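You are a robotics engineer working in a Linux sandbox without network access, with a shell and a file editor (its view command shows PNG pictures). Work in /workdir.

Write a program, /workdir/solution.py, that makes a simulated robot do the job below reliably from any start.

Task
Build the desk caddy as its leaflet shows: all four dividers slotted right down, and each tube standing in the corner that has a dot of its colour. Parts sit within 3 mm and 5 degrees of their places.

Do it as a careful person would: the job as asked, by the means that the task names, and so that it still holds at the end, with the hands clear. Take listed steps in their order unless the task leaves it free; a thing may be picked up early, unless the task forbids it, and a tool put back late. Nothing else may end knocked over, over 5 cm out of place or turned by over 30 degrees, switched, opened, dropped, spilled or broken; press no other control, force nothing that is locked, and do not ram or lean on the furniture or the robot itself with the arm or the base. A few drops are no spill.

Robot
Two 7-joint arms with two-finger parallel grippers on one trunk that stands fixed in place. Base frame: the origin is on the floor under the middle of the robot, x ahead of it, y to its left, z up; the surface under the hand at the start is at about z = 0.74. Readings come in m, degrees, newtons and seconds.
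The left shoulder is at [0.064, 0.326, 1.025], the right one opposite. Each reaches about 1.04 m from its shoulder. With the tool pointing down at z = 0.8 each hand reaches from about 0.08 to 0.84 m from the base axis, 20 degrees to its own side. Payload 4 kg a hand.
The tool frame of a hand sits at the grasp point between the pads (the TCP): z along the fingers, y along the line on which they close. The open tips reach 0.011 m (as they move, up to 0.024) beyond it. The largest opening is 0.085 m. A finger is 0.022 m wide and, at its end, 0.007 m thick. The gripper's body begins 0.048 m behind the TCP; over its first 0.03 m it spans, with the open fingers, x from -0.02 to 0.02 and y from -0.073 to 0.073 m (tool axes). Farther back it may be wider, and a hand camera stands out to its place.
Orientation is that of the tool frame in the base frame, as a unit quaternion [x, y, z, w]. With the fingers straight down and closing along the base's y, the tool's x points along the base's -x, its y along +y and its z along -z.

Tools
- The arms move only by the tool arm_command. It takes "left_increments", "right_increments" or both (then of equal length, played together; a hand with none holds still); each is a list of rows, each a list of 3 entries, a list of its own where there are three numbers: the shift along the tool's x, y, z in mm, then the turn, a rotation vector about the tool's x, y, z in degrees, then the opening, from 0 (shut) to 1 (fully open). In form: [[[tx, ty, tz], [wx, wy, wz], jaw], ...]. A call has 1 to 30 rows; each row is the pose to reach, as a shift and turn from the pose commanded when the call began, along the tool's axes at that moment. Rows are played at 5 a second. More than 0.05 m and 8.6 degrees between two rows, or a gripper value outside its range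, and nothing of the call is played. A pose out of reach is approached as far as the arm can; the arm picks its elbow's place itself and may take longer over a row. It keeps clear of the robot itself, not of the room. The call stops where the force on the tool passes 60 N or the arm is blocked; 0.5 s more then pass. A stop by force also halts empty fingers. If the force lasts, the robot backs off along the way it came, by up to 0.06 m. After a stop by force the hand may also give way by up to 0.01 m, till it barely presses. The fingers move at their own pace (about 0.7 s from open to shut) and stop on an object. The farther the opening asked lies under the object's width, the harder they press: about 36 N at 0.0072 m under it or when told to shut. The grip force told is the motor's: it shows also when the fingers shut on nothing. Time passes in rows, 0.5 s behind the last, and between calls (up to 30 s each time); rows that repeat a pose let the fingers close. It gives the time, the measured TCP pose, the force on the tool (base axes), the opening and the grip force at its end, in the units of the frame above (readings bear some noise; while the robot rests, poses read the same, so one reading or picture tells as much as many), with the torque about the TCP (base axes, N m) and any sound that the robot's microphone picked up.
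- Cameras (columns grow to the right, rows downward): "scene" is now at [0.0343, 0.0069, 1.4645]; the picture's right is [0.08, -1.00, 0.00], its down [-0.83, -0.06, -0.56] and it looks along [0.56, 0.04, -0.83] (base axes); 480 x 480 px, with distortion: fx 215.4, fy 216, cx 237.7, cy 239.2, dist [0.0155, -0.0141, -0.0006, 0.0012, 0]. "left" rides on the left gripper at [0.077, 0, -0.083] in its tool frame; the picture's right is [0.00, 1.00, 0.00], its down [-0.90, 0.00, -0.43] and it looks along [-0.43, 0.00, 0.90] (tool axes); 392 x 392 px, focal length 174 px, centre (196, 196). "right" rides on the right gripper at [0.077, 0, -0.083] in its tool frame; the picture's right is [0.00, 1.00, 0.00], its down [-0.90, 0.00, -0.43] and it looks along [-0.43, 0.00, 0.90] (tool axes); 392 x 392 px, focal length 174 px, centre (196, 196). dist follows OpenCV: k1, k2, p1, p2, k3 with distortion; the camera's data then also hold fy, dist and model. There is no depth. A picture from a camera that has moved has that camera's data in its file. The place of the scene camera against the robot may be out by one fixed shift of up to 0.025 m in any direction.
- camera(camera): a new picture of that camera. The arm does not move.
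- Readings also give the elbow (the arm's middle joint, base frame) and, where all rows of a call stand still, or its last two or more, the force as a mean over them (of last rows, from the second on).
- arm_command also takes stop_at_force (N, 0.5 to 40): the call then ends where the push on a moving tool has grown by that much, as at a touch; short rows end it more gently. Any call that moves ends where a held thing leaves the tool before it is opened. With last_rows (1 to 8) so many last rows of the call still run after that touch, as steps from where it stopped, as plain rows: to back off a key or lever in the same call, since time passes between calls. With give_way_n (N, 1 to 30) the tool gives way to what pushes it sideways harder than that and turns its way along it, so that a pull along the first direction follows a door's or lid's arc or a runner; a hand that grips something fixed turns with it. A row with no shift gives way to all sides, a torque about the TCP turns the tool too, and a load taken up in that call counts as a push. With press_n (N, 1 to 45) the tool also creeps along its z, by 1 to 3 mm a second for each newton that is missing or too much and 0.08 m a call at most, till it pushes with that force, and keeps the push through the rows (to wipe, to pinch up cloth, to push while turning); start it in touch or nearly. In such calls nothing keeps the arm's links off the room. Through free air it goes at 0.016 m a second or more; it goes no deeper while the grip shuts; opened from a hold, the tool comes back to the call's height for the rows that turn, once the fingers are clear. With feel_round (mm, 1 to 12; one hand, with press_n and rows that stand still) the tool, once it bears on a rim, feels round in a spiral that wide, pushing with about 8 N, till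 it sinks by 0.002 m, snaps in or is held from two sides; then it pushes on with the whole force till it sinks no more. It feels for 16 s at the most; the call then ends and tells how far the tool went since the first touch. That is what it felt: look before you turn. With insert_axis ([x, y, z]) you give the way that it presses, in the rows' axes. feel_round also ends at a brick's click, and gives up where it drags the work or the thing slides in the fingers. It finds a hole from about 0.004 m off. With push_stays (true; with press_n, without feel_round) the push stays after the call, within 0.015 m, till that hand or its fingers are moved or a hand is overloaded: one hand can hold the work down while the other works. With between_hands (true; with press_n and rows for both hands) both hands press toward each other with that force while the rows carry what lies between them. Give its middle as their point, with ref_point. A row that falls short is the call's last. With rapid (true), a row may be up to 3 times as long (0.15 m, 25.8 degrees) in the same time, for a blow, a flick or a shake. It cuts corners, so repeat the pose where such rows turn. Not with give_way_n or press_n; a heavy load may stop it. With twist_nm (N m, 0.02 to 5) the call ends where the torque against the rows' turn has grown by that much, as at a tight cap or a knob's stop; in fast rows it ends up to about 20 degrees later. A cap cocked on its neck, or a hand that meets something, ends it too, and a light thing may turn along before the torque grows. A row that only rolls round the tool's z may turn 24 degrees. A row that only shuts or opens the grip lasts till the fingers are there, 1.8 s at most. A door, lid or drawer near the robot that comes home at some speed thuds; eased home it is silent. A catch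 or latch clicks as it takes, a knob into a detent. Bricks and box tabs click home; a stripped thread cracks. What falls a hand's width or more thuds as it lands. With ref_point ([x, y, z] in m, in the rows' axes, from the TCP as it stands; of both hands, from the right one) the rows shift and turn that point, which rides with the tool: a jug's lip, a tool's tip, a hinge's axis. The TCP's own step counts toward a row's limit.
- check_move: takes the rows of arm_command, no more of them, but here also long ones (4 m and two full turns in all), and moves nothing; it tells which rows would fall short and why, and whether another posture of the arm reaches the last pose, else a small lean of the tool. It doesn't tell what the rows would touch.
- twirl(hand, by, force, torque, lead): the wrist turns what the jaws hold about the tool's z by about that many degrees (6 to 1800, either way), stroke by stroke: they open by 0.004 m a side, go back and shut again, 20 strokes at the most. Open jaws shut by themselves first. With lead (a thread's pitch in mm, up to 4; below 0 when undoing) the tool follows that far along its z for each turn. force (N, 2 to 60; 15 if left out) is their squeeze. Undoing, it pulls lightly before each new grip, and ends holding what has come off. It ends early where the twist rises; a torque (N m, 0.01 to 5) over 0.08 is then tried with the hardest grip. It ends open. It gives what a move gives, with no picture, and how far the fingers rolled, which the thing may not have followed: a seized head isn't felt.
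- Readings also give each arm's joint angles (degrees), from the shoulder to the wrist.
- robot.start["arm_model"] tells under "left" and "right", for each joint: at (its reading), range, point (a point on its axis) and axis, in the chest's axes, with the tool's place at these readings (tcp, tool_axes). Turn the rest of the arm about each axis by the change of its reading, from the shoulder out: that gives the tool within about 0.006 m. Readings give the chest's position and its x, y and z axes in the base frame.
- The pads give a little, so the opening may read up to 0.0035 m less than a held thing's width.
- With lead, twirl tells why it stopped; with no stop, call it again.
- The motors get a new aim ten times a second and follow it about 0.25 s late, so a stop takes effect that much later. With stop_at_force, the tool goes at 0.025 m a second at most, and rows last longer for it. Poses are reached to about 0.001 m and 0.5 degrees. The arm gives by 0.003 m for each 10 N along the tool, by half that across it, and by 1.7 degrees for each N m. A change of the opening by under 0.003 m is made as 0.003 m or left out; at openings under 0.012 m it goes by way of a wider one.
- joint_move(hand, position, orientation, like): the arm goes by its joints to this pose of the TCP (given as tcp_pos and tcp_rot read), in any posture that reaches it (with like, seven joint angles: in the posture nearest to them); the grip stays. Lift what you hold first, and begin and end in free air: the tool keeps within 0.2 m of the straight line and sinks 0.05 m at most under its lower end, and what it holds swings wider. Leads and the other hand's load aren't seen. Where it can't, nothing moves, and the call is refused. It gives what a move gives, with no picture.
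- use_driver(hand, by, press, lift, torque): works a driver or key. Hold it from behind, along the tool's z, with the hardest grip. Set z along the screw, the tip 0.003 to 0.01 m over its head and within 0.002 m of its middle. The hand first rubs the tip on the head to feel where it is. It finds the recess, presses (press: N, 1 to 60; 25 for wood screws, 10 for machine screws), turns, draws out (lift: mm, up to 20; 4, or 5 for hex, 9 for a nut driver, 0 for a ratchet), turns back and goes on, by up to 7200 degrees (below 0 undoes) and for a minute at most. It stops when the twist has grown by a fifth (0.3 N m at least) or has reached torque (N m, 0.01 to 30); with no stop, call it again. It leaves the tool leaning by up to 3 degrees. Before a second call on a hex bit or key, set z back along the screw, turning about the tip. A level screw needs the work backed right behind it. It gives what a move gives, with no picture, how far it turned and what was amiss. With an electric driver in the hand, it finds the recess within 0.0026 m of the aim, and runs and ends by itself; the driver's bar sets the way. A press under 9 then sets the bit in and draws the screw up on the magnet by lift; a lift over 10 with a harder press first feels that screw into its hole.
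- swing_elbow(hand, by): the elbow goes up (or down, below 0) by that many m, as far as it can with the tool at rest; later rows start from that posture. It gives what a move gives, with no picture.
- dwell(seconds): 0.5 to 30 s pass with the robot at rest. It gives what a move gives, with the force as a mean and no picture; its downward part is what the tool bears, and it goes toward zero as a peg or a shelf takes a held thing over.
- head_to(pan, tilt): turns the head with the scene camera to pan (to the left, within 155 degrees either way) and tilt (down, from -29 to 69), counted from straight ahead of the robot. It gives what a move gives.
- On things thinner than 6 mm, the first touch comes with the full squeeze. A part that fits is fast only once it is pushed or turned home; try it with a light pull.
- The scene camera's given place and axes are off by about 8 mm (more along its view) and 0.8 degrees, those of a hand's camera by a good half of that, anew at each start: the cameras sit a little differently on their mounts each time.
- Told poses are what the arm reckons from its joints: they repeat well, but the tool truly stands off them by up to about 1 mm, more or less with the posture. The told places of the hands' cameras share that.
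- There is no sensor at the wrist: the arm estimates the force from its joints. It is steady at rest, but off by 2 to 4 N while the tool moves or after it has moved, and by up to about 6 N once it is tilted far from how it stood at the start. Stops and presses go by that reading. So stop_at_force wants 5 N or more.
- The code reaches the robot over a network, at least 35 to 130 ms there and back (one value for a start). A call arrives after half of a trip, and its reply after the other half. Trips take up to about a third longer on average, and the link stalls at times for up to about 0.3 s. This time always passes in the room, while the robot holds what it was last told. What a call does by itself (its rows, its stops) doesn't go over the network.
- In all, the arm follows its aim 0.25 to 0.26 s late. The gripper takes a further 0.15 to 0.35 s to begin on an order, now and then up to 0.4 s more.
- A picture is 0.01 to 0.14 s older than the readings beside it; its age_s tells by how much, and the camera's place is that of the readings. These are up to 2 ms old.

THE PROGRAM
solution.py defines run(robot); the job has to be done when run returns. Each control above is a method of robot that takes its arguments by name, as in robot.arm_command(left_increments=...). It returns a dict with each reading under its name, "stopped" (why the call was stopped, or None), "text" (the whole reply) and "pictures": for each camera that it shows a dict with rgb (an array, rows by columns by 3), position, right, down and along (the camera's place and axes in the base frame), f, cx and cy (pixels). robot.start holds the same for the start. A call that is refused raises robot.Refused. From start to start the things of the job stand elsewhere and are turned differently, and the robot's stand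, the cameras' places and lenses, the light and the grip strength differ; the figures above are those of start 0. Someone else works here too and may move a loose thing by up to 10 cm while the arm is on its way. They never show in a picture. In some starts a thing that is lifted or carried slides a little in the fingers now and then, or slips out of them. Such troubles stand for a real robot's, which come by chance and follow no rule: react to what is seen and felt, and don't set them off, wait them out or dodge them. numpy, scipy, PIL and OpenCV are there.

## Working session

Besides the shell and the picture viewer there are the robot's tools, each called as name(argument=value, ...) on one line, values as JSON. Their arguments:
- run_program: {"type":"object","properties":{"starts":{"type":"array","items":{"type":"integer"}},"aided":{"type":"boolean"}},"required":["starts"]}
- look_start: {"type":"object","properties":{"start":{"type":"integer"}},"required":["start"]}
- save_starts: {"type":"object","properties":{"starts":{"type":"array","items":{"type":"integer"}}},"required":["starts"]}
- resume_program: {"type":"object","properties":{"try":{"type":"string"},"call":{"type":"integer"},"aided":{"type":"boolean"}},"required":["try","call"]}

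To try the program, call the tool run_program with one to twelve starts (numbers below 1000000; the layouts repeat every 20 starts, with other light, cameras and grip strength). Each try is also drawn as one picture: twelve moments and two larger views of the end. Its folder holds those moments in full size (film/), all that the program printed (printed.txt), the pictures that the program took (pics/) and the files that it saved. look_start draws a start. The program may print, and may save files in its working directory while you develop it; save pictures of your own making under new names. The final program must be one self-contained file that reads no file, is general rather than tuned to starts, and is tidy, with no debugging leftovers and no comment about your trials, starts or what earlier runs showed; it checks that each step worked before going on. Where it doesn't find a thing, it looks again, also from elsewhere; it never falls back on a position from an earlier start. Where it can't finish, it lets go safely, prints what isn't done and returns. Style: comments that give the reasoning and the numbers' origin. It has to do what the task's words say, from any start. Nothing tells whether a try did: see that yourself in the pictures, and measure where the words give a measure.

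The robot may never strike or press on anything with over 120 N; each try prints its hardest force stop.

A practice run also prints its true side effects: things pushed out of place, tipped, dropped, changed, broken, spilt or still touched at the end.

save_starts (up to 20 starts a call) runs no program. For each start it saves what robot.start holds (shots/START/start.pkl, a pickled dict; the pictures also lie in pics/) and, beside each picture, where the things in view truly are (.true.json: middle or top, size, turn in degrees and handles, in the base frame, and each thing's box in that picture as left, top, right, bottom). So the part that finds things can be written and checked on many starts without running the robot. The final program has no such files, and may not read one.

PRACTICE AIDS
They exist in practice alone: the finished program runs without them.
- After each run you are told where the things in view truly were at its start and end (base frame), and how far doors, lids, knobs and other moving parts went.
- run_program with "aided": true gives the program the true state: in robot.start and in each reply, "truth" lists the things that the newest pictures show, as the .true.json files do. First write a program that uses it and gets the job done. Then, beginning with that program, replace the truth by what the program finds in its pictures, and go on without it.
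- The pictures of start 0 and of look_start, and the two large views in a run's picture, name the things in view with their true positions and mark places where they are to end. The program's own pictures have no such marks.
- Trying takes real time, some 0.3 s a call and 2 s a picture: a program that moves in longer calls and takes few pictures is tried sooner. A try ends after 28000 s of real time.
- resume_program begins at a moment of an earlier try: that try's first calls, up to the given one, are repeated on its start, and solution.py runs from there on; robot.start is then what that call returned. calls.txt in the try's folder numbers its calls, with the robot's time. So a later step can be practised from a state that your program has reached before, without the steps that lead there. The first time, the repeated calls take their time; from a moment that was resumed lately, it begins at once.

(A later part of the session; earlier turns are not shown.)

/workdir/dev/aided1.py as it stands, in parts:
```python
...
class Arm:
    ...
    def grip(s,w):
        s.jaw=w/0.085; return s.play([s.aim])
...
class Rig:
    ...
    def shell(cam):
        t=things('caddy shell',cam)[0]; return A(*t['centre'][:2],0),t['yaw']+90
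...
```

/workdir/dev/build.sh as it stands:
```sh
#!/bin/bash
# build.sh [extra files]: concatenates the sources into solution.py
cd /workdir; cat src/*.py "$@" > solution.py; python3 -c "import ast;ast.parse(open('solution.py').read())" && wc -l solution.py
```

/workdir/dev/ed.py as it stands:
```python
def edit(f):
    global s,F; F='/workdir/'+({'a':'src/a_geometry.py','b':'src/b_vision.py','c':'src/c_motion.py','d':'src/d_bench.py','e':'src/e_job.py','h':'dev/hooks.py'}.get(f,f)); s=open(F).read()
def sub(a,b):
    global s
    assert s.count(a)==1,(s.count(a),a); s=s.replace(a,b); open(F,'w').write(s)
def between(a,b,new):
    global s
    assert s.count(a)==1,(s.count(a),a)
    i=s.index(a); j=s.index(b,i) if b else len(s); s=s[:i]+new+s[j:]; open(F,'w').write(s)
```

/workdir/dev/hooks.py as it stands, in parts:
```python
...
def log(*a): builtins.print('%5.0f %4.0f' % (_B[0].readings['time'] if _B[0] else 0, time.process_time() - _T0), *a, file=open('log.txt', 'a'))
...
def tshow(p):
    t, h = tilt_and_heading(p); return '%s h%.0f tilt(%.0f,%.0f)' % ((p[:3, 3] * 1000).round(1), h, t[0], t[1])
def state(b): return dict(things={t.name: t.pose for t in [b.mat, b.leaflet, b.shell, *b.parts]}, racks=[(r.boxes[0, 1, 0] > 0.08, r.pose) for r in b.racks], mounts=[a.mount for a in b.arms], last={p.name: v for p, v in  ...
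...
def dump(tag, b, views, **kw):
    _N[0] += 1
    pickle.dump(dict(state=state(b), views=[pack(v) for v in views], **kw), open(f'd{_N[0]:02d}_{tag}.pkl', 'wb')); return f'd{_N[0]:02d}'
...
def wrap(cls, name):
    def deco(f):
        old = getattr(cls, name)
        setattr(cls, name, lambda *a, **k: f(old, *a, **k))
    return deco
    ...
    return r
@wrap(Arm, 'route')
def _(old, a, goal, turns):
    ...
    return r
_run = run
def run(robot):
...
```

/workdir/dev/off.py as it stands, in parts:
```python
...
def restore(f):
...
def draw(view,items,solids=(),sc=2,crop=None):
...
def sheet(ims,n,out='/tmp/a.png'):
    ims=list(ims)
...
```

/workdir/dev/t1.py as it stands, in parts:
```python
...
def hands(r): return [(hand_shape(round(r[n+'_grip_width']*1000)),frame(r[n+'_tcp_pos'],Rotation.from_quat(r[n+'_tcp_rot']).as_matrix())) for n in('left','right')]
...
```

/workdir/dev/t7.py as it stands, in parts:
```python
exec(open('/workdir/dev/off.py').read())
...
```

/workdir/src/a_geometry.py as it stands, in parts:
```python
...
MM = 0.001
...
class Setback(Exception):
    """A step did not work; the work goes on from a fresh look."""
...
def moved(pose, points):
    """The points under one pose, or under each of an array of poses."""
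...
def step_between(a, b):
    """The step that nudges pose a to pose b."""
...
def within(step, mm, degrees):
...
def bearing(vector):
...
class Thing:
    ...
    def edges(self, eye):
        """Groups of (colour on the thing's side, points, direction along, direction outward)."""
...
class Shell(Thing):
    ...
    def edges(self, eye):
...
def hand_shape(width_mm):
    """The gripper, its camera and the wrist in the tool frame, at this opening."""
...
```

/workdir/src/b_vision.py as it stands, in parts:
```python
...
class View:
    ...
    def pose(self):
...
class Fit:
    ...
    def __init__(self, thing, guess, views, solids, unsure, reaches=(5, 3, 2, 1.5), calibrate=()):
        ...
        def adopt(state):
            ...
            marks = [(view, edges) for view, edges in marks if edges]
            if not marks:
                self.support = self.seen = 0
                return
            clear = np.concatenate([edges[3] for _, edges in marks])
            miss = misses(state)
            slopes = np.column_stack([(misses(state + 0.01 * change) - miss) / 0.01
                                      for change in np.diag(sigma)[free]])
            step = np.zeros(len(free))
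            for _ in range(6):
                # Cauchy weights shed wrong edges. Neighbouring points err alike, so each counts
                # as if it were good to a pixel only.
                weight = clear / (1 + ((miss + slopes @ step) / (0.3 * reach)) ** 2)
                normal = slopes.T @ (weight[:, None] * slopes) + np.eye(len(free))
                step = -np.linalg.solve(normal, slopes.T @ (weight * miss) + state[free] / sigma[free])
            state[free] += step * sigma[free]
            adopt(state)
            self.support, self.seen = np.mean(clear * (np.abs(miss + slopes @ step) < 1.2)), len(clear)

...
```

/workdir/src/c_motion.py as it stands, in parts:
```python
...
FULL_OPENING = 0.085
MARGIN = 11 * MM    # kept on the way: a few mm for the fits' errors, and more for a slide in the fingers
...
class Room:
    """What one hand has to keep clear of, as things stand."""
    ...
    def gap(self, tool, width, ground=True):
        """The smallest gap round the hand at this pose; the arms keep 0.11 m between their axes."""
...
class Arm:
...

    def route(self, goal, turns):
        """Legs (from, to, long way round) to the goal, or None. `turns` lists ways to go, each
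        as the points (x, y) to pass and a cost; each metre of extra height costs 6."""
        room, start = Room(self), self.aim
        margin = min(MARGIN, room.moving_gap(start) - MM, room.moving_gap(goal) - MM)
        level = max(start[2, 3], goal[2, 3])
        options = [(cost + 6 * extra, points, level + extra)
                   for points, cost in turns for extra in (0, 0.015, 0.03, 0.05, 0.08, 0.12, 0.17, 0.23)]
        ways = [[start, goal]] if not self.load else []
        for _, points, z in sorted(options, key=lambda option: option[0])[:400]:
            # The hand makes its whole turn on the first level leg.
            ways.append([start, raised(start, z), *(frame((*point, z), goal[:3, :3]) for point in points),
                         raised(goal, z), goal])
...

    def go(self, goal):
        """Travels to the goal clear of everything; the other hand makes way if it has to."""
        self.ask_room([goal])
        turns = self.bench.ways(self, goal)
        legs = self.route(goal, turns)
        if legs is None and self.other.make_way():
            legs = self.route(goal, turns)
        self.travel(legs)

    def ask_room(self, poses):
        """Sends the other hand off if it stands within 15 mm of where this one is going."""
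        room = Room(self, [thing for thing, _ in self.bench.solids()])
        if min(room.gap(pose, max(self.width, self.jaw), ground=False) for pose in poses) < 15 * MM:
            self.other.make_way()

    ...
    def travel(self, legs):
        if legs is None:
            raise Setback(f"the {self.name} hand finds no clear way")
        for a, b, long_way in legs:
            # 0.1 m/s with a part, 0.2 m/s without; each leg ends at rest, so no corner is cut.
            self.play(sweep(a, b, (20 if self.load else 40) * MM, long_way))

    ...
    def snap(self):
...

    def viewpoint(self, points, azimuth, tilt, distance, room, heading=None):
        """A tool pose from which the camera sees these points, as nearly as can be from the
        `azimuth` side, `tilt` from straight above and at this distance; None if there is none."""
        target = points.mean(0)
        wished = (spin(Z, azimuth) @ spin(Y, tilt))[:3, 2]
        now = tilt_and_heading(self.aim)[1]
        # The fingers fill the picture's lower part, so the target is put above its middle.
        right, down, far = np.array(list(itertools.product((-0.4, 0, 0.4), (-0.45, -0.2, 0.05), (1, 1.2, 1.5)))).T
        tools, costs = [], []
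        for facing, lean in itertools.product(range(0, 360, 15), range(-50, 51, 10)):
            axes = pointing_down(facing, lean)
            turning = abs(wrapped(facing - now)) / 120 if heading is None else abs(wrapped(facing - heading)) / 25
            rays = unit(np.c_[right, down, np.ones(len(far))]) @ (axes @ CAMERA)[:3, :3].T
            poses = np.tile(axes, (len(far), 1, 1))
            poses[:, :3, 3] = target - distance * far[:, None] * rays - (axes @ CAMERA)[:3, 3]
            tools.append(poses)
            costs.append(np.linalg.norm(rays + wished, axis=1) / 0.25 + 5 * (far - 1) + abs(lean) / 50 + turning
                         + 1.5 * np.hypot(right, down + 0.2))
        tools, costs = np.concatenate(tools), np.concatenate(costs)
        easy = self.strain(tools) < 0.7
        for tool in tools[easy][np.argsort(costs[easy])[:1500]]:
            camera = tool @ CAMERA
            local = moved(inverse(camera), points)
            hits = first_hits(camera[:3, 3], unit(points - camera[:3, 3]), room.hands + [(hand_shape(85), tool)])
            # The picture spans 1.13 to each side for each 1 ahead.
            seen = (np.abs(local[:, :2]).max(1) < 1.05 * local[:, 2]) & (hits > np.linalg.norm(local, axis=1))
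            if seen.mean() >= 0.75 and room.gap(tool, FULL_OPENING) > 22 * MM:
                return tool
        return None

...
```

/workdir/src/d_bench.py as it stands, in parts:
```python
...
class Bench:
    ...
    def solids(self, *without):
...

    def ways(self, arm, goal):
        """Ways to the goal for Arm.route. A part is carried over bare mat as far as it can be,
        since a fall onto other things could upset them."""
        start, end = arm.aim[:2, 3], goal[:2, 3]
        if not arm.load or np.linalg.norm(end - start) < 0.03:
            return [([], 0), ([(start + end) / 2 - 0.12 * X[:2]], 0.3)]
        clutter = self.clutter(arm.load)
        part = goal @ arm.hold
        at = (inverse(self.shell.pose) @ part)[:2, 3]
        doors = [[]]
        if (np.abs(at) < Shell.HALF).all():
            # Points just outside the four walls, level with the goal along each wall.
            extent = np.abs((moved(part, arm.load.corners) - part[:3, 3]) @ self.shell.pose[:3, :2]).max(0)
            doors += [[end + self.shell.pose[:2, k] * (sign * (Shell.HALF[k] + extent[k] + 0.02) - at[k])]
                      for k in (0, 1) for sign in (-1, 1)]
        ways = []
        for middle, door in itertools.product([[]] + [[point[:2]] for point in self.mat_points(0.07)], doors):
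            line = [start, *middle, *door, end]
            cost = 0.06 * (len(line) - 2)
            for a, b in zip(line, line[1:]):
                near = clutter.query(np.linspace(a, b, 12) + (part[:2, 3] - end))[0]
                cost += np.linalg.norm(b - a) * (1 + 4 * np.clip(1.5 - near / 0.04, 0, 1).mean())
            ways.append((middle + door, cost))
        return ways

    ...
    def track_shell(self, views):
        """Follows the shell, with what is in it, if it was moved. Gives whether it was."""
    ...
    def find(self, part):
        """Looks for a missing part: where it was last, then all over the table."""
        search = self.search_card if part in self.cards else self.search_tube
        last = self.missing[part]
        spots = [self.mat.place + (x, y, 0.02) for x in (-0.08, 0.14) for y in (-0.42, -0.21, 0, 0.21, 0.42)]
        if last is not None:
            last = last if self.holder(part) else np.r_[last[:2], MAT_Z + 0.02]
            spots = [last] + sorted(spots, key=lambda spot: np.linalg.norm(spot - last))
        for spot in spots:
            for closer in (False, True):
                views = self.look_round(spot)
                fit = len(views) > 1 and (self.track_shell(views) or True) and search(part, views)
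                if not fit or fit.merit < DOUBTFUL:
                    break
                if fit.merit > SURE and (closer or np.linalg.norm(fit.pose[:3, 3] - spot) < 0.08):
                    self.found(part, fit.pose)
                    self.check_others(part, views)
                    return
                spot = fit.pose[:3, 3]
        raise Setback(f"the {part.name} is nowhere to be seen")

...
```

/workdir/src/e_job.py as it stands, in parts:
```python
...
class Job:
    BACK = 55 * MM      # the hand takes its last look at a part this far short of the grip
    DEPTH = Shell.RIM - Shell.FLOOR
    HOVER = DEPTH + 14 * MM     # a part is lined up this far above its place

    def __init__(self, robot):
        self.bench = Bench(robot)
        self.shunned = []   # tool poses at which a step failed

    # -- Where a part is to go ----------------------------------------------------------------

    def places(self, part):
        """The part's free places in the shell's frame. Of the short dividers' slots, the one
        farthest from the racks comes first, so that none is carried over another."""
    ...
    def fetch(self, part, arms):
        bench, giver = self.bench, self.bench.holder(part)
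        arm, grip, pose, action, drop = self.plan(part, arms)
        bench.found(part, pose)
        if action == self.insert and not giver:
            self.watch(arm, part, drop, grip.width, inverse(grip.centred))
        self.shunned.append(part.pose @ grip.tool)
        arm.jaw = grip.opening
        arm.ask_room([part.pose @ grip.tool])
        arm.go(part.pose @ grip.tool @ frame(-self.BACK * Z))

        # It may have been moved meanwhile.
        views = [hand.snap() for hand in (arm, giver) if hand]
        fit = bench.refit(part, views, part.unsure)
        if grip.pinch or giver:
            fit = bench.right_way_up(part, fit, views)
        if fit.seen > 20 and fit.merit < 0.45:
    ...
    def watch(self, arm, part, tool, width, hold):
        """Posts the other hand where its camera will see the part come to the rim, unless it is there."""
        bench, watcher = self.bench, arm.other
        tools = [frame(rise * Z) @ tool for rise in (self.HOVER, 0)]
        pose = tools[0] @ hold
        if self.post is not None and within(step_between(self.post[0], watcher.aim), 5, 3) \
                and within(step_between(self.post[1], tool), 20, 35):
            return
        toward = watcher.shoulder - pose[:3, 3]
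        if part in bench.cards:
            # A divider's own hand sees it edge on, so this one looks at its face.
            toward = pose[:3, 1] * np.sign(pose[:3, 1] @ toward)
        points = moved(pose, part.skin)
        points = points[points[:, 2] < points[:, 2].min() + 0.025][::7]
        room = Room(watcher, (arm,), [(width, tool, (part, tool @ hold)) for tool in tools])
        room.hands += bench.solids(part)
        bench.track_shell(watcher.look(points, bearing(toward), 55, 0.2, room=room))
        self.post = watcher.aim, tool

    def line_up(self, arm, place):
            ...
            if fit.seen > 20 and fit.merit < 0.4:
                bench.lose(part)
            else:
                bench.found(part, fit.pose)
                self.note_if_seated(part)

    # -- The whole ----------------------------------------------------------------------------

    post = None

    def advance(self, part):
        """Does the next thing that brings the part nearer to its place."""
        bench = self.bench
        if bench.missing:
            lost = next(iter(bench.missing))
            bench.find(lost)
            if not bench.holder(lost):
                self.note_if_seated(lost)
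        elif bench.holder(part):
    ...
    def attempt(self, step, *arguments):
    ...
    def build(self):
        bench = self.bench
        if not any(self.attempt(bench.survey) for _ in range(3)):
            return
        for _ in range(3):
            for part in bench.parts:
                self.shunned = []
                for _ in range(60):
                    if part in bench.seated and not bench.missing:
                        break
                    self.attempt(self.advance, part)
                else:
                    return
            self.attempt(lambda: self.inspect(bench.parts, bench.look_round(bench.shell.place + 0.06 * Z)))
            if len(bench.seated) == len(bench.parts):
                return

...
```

View /workdir/runs/012_start5/film.png

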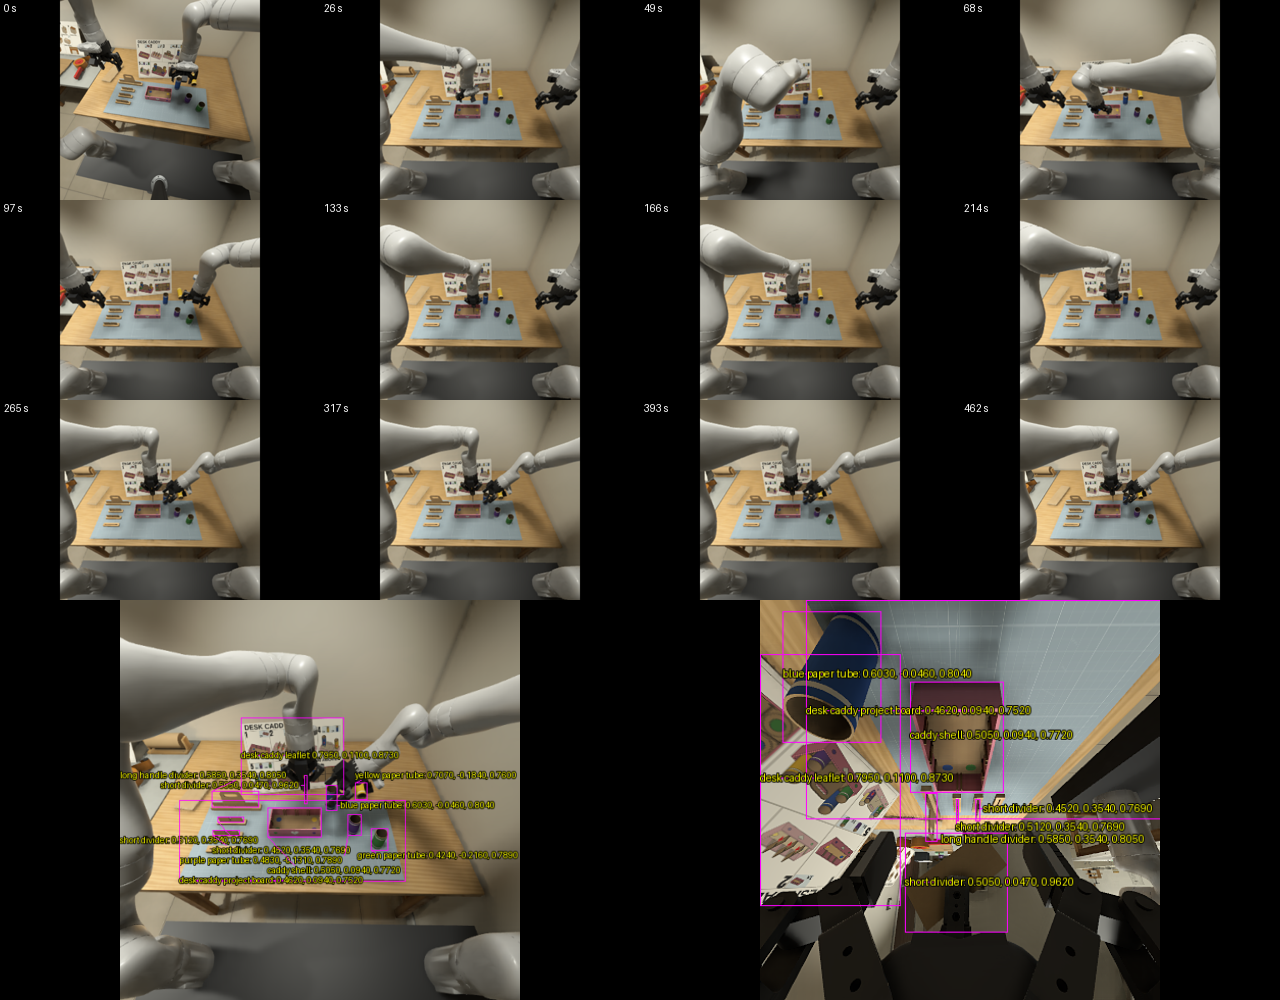

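```bash
cd /workdir; cat > /tmp/v.py <<'E'
exec(open('/workdir/dev/off.py').read())
b,V,d=restore('runs/012_start5/d03_line_up.pkl')
p=b.named[d['part']]
ims=[draw(V[0],[],sc=3,crop=(p.place,560)),draw(V[0],[(p,p.pose),(b.shell,b.shell.pose)],b.solids(),sc=3,crop=(p.place,560))]
sheet(ims,2)
E
python3 /tmp/v.py
```

```text
(no output)
```

View /tmp/a.png

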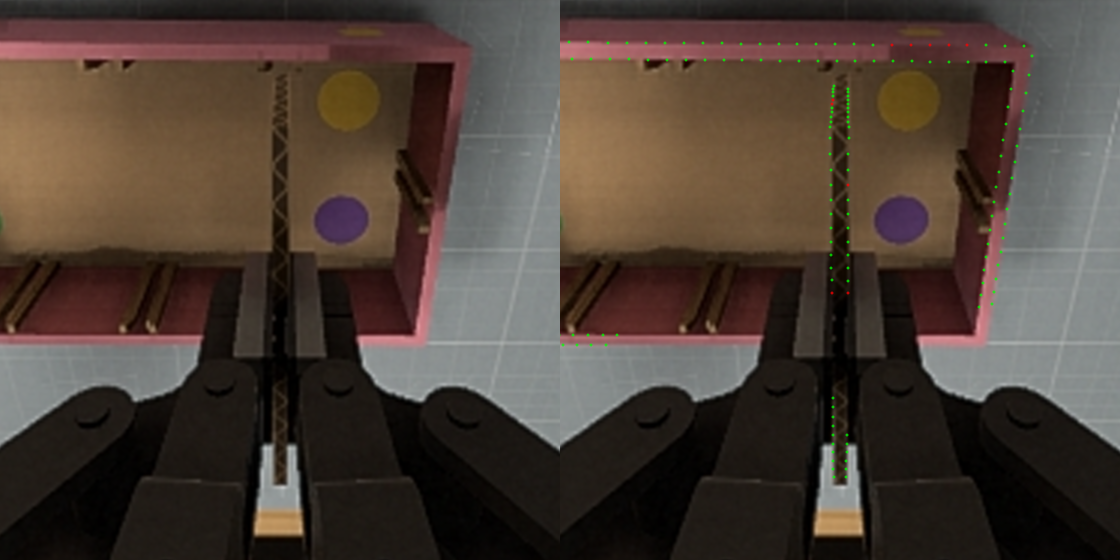

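```bash
cd /workdir; cat > /tmp/e.py <<'E'
exec(open('/workdir/dev/ed.py').read())
edit('b')
between("            step = np.zeros(len(free))\n","            self.support, self.seen = np.mean",'''            # Blur makes a thing look up to half a pixel fatter or thinner all round. Left out, that
            # would be taken for distance, above all on a divider that is seen edge on.
            owner = np.repeat(np.arange(len(marks)), [len(edges[3]) for _, edges in marks])
            slopes = np.c_[slopes, 0.5 * np.eye(len(marks))[owner]]
            strayed = np.r_[state[free] / sigma[free], np.zeros(len(marks))]
            step = np.zeros(len(strayed))
            for _ in range(6):
                # Cauchy weights shed wrong edges. Neighbouring points err alike, so each counts
                # as if it were good to a pixel only.
                weight = clear / (1 + ((miss + slopes @ step) / (0.3 * reach)) ** 2)
                normal = slopes.T @ (weight[:, None] * slopes) + np.eye(len(step))
                step = -np.linalg.solve(normal, slopes.T @ (weight * miss) + strayed)
            state[free] += step[:len(free)] * sigma[free]
            adopt(state)
''')
edit('c')
between("    def route(self, goal, turns):","        margin = min(MARGIN",'''    def route(self, start, goal):
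        """Legs (from, to, long way round) to the goal, or None. A metre of extra height costs as
        much as 6 of level way."""
        room, turns = Room(self), self.bench.ways(self, start, goal)
''')
between("    def go(self, goal):","    def ask_room(",'''    def reach(self, goal):
        """Travels to the goal clear of everything, if there is a way; the other hand makes room."""
        self.ask_room(goal)
        legs = self.route(self.aim, goal)
        if legs is None and self.other.make_way():
            legs = self.route(self.aim, goal)
        if legs is None and not self.load:
            halves = self.route(self.aim, self.rest), self.route(self.rest, goal)
            legs = None if None in halves else halves[0] + halves[1]
        self.travel(legs or [])
        return legs is not None

    def go(self, goal):
        if not self.reach(goal):
            raise Setback(f"the {self.name} hand finds no clear way")

''')
between("    def ask_room(","        for a, b, long_way in legs:",'''    def ask_room(self, tool):
        """Sends the other hand off if it stands within 15 mm of where this one is going."""
        room = Room(self, [thing for thing, _ in self.bench.solids()])
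        if room.gap(tool, max(self.width, self.jaw), ground=False) < 15 * MM:
            self.other.make_way()

    def make_way(self):
        """Takes an empty hand to its rest, and gives whether it moved."""
        if self.load or within(step_between(self.aim, self.rest), 20, 10):
            return False
        legs = self.route(self.aim, self.rest)
        self.travel(legs or [])
        return bool(legs)

    def travel(self, legs):
''')
sub('''    def viewpoint(self, points, azimuth, tilt, distance, room, heading=None):
        """A tool pose from which the camera sees these points, as nearly as can be from the
        `azimuth` side, `tilt` from straight above and at this distance; None if there is none."""''','''    def viewpoints(self, points, azimuth, tilt, distance, heading, room, blinds):
        """Tool poses from which the camera sees these points past the `blinds`, as nearly as can be
        from the `azimuth` side, `tilt` from straight above and at this distance; the best first."""''')
sub("room.hands + [(hand_shape(85), tool)])","blinds + [(hand_shape(85), tool)])")
between("                return tool\n        return None",None,'''                yield tool

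    def look(self, points, azimuth, tilt, distance, heading=None, room=None, blinds=None):
        """Goes to such a viewpoint and gives the picture, in a list that is empty if it can't."""
        room = room or Room(self, () if self.other.load else (self.other,))
        if Room(self).gap(self.aim, FULL_OPENING) > 5 * MM:
            self.jaw = FULL_OPENING
        tools = self.viewpoints(points, azimuth, tilt, distance, heading, room, blinds or room.hands)
        return [self.snap()] if any(map(self.reach, itertools.islice(tools, 0, 30, 10))) else []
''')
edit('d')
sub('''    def ways(self, arm, goal):
        """Ways to the goal for Arm.route. A part is carried over bare mat as far as it can be,
        since a fall onto other things could upset them."""
        start, end = arm.aim[:2, 3], goal[:2, 3]''','''    def ways(self, arm, start, goal):
        """Ways to the goal, each as the points (x, y) to pass and a cost. A part is carried over
        bare mat as far as it can be, since a fall onto other things could upset them."""
        start, end = start[:2, 3], goal[:2, 3]''')
sub('''                fit = len(views) > 1 and (self.track_shell(views) or True) and search(part, views)
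''','''                self.track_shell(views)
                fit = search(part, views) if len(views) > 1 else None
''')
edit('e')
sub("arm.ask_room([part.pose @ grip.tool])","arm.ask_room(part.pose @ grip.tool)")
sub('''        room.hands += bench.solids(part)
        bench.track_shell(watcher.look(points, bearing(toward), 55, 0.2, room=room))
        self.post = watcher.aim, tool
''','''        views = watcher.look(points, bearing(toward), 55, 0.2, room=room, blinds=room.hands[:1] + bench.solids(part))
        self.post = (watcher.aim, tool) if views else None
        bench.track_shell(views)
''')
sub("    post = None\n\n","")
sub("        self.shunned = []   # tool poses at which a step failed\n","        self.shunned = []   # tool poses at which a step failed\n        self.post = None    # where the watching hand stands, and the tool pose that it watches\n")
between("                self.shunned = []\n","            self.attempt(lambda",'''                self.shunned, setbacks = [], 0
                while part not in bench.seated or bench.missing:
                    setbacks += 1 - self.attempt(self.advance, part) + 0.1
                    if setbacks > self.PATIENCE:
                        return
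''')
sub("    HOVER = DEPTH + 14 * MM     # a part is lined up this far above its place\n","    HOVER = DEPTH + 14 * MM     # a part is lined up this far above its place\n    PATIENCE = 6\n")
edit('h')
between("@wrap(Arm, 'route')","_run = run",'''@wrap(Arm, 'reach')
def _(old, a, goal):
    r = old(a, goal)
    if not r: log('   no route', a.name, tshow(a.aim), tshow(goal), dump('route', a.bench, [], goal=goal, arm=a.name))
    return r
@wrap(Arm, 'look')
def _(old, a, points, *b, **k):
    r = old(a, points, *b, **k)
    if not r: log('   no view', a.name, points.mean(0), b[:3])
    elif 'room' in k: log('    watch', a.name, tshow(a.aim), 'eye', (r[0].pose[:3, 3] - points.mean(0)) * 1000)
    return r
''')
E
python3 /tmp/e.py; dev/build.sh dev/hooks.py; python3 dev/t7.py 2>&1 | head -30 | cut -c1-200
```

```text
2004 solution.py
```

run_program(starts=[5,0], aided=true)

```text
start 5: the program ran to its end; ended at 532 s after 379 calls; force stops 0; side effects: none; picture: runs/013_start5/film.png
truly, at the start (base frame, m): short divider middle [0.512, 0.354, 0.769], turned -90.0 degrees; short divider middle [0.452, 0.354, 0.769], turned -90.0 degrees; short divider middle [0.392, 0.354, 0.769], turned -90.0 degrees; long handle divider middle [0.585, 0.354, 0.805], turned -90.0 degrees; blue paper tube middle [0.603, -0.046, 0.804], turned 174.0 degrees; yellow paper tube middle [0.707, -0.184, 0.76], turned -88.0 degrees; green paper tube middle [0.424, -0.216, 0.789], turned -174.0 degrees; purple paper tube middle [0.483, -0.131, 0.789], turned -94.0 degrees; caddy shell middle [0.502, 0.094, 0.772], turned -90.0 degrees; desk caddy project board middle [0.462, 0.094, 0.752], turned -90.0 degrees; desk caddy leaflet middle [0.795, 0.11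, 0.873], turned -82.0 degrees
truly, at the end (base frame, m): short divider middle [0.502, 0.138, 0.773], turned 179.0 degrees; short divider middle [0.501, 0.09, 0.773], turned 179.0 degrees; short divider middle [0.5, 0.041, 0.773], turned 179.0 degrees; long handle divider middle [0.501, 0.089, 0.809], turned -91.0 degrees; blue paper tube middle [0.603, -0.046, 0.804], turned 172.0 degrees; yellow paper tube middle [0.707, -0.184, 0.76], turned -88.0 degrees; green paper tube middle [0.424, -0.216, 0.789], turned -174.0 degrees; purple paper tube middle [0.603, -0.153, 0.769], turned -55.0 degrees; desk caddy project board middle [0.462, 0.094, 0.752], turned -90.0 degrees; caddy shell middle [0.501, 0.09, 0.772], turned -91.0 degrees
Setback: the short divider 1 isn't right in its place
Setback: the short divider 2 isn't right in its place
Setback: the short divider 3 isn't right in its place
Setback: the short divider 3 isn't right in its place
Setback: the short divider 3 isn't right in its place
Setback: the short divider 3 isn't right in its place
Setback: the left hand was held up: out of reach
Setback: the left hand finds no clear way
Setback: the left hand finds no clear way
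Setback: the left hand finds no clear way
Setback: the left hand finds no clear way
Setback: the left hand finds no clear way
Not in place: yellow tube, blue tube, purple tube, green tube

start 0: the program ran to its end; ended at 564 s after 414 calls; force stops 0; side effects: none; picture: runs/013_start0/film.png
truly, at the start (base frame, m): short divider middle [0.612, 0.354, 0.769], turned -90.0 degrees; short divider middle [0.552, 0.354, 0.769], turned -90.0 degrees; short divider middle [0.492, 0.354, 0.769], turned -90.0 degrees; long handle divider middle [0.685, 0.354, 0.805], turned -90.0 degrees; blue paper tube middle [0.688, -0.069, 0.804], turned 122.0 degrees; yellow paper tube middle [0.668, -0.37, 0.761], turned -3.0 degrees; green paper tube middle [0.582, -0.244, 0.789], turned -132.0 degrees; purple paper tube middle [0.512, -0.115, 0.789], turned 24.0 degrees; desk caddy project board middle [0.562, 0.094, 0.752], turned -90.0 degrees; caddy shell middle [0.602, 0.094, 0.772], turned -90.0 degrees
truly, at the end (base frame, m): short divider middle [0.601, 0.14, 0.773], turned -180.0 degrees; short divider middle [0.602, 0.091, 0.773], turned -180.0 degrees; short divider middle [0.602, 0.043, 0.773], turned -180.0 degrees; long handle divider middle [0.602, 0.091, 0.809], turned -90.0 degrees; blue paper tube middle [0.625, 0.164, 0.808], turned 147.0 degrees; yellow paper tube middle [0.626, 0.019, 0.808], turned 84.0 degrees; green paper tube middle [0.578, 0.165, 0.793], turned 178.0 degrees; purple paper tube middle [0.577, 0.019, 0.793], turned 10.0 degrees; desk caddy project board middle [0.562, 0.094, 0.752], turned -90.0 degrees
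Not in place: short divider 2
```

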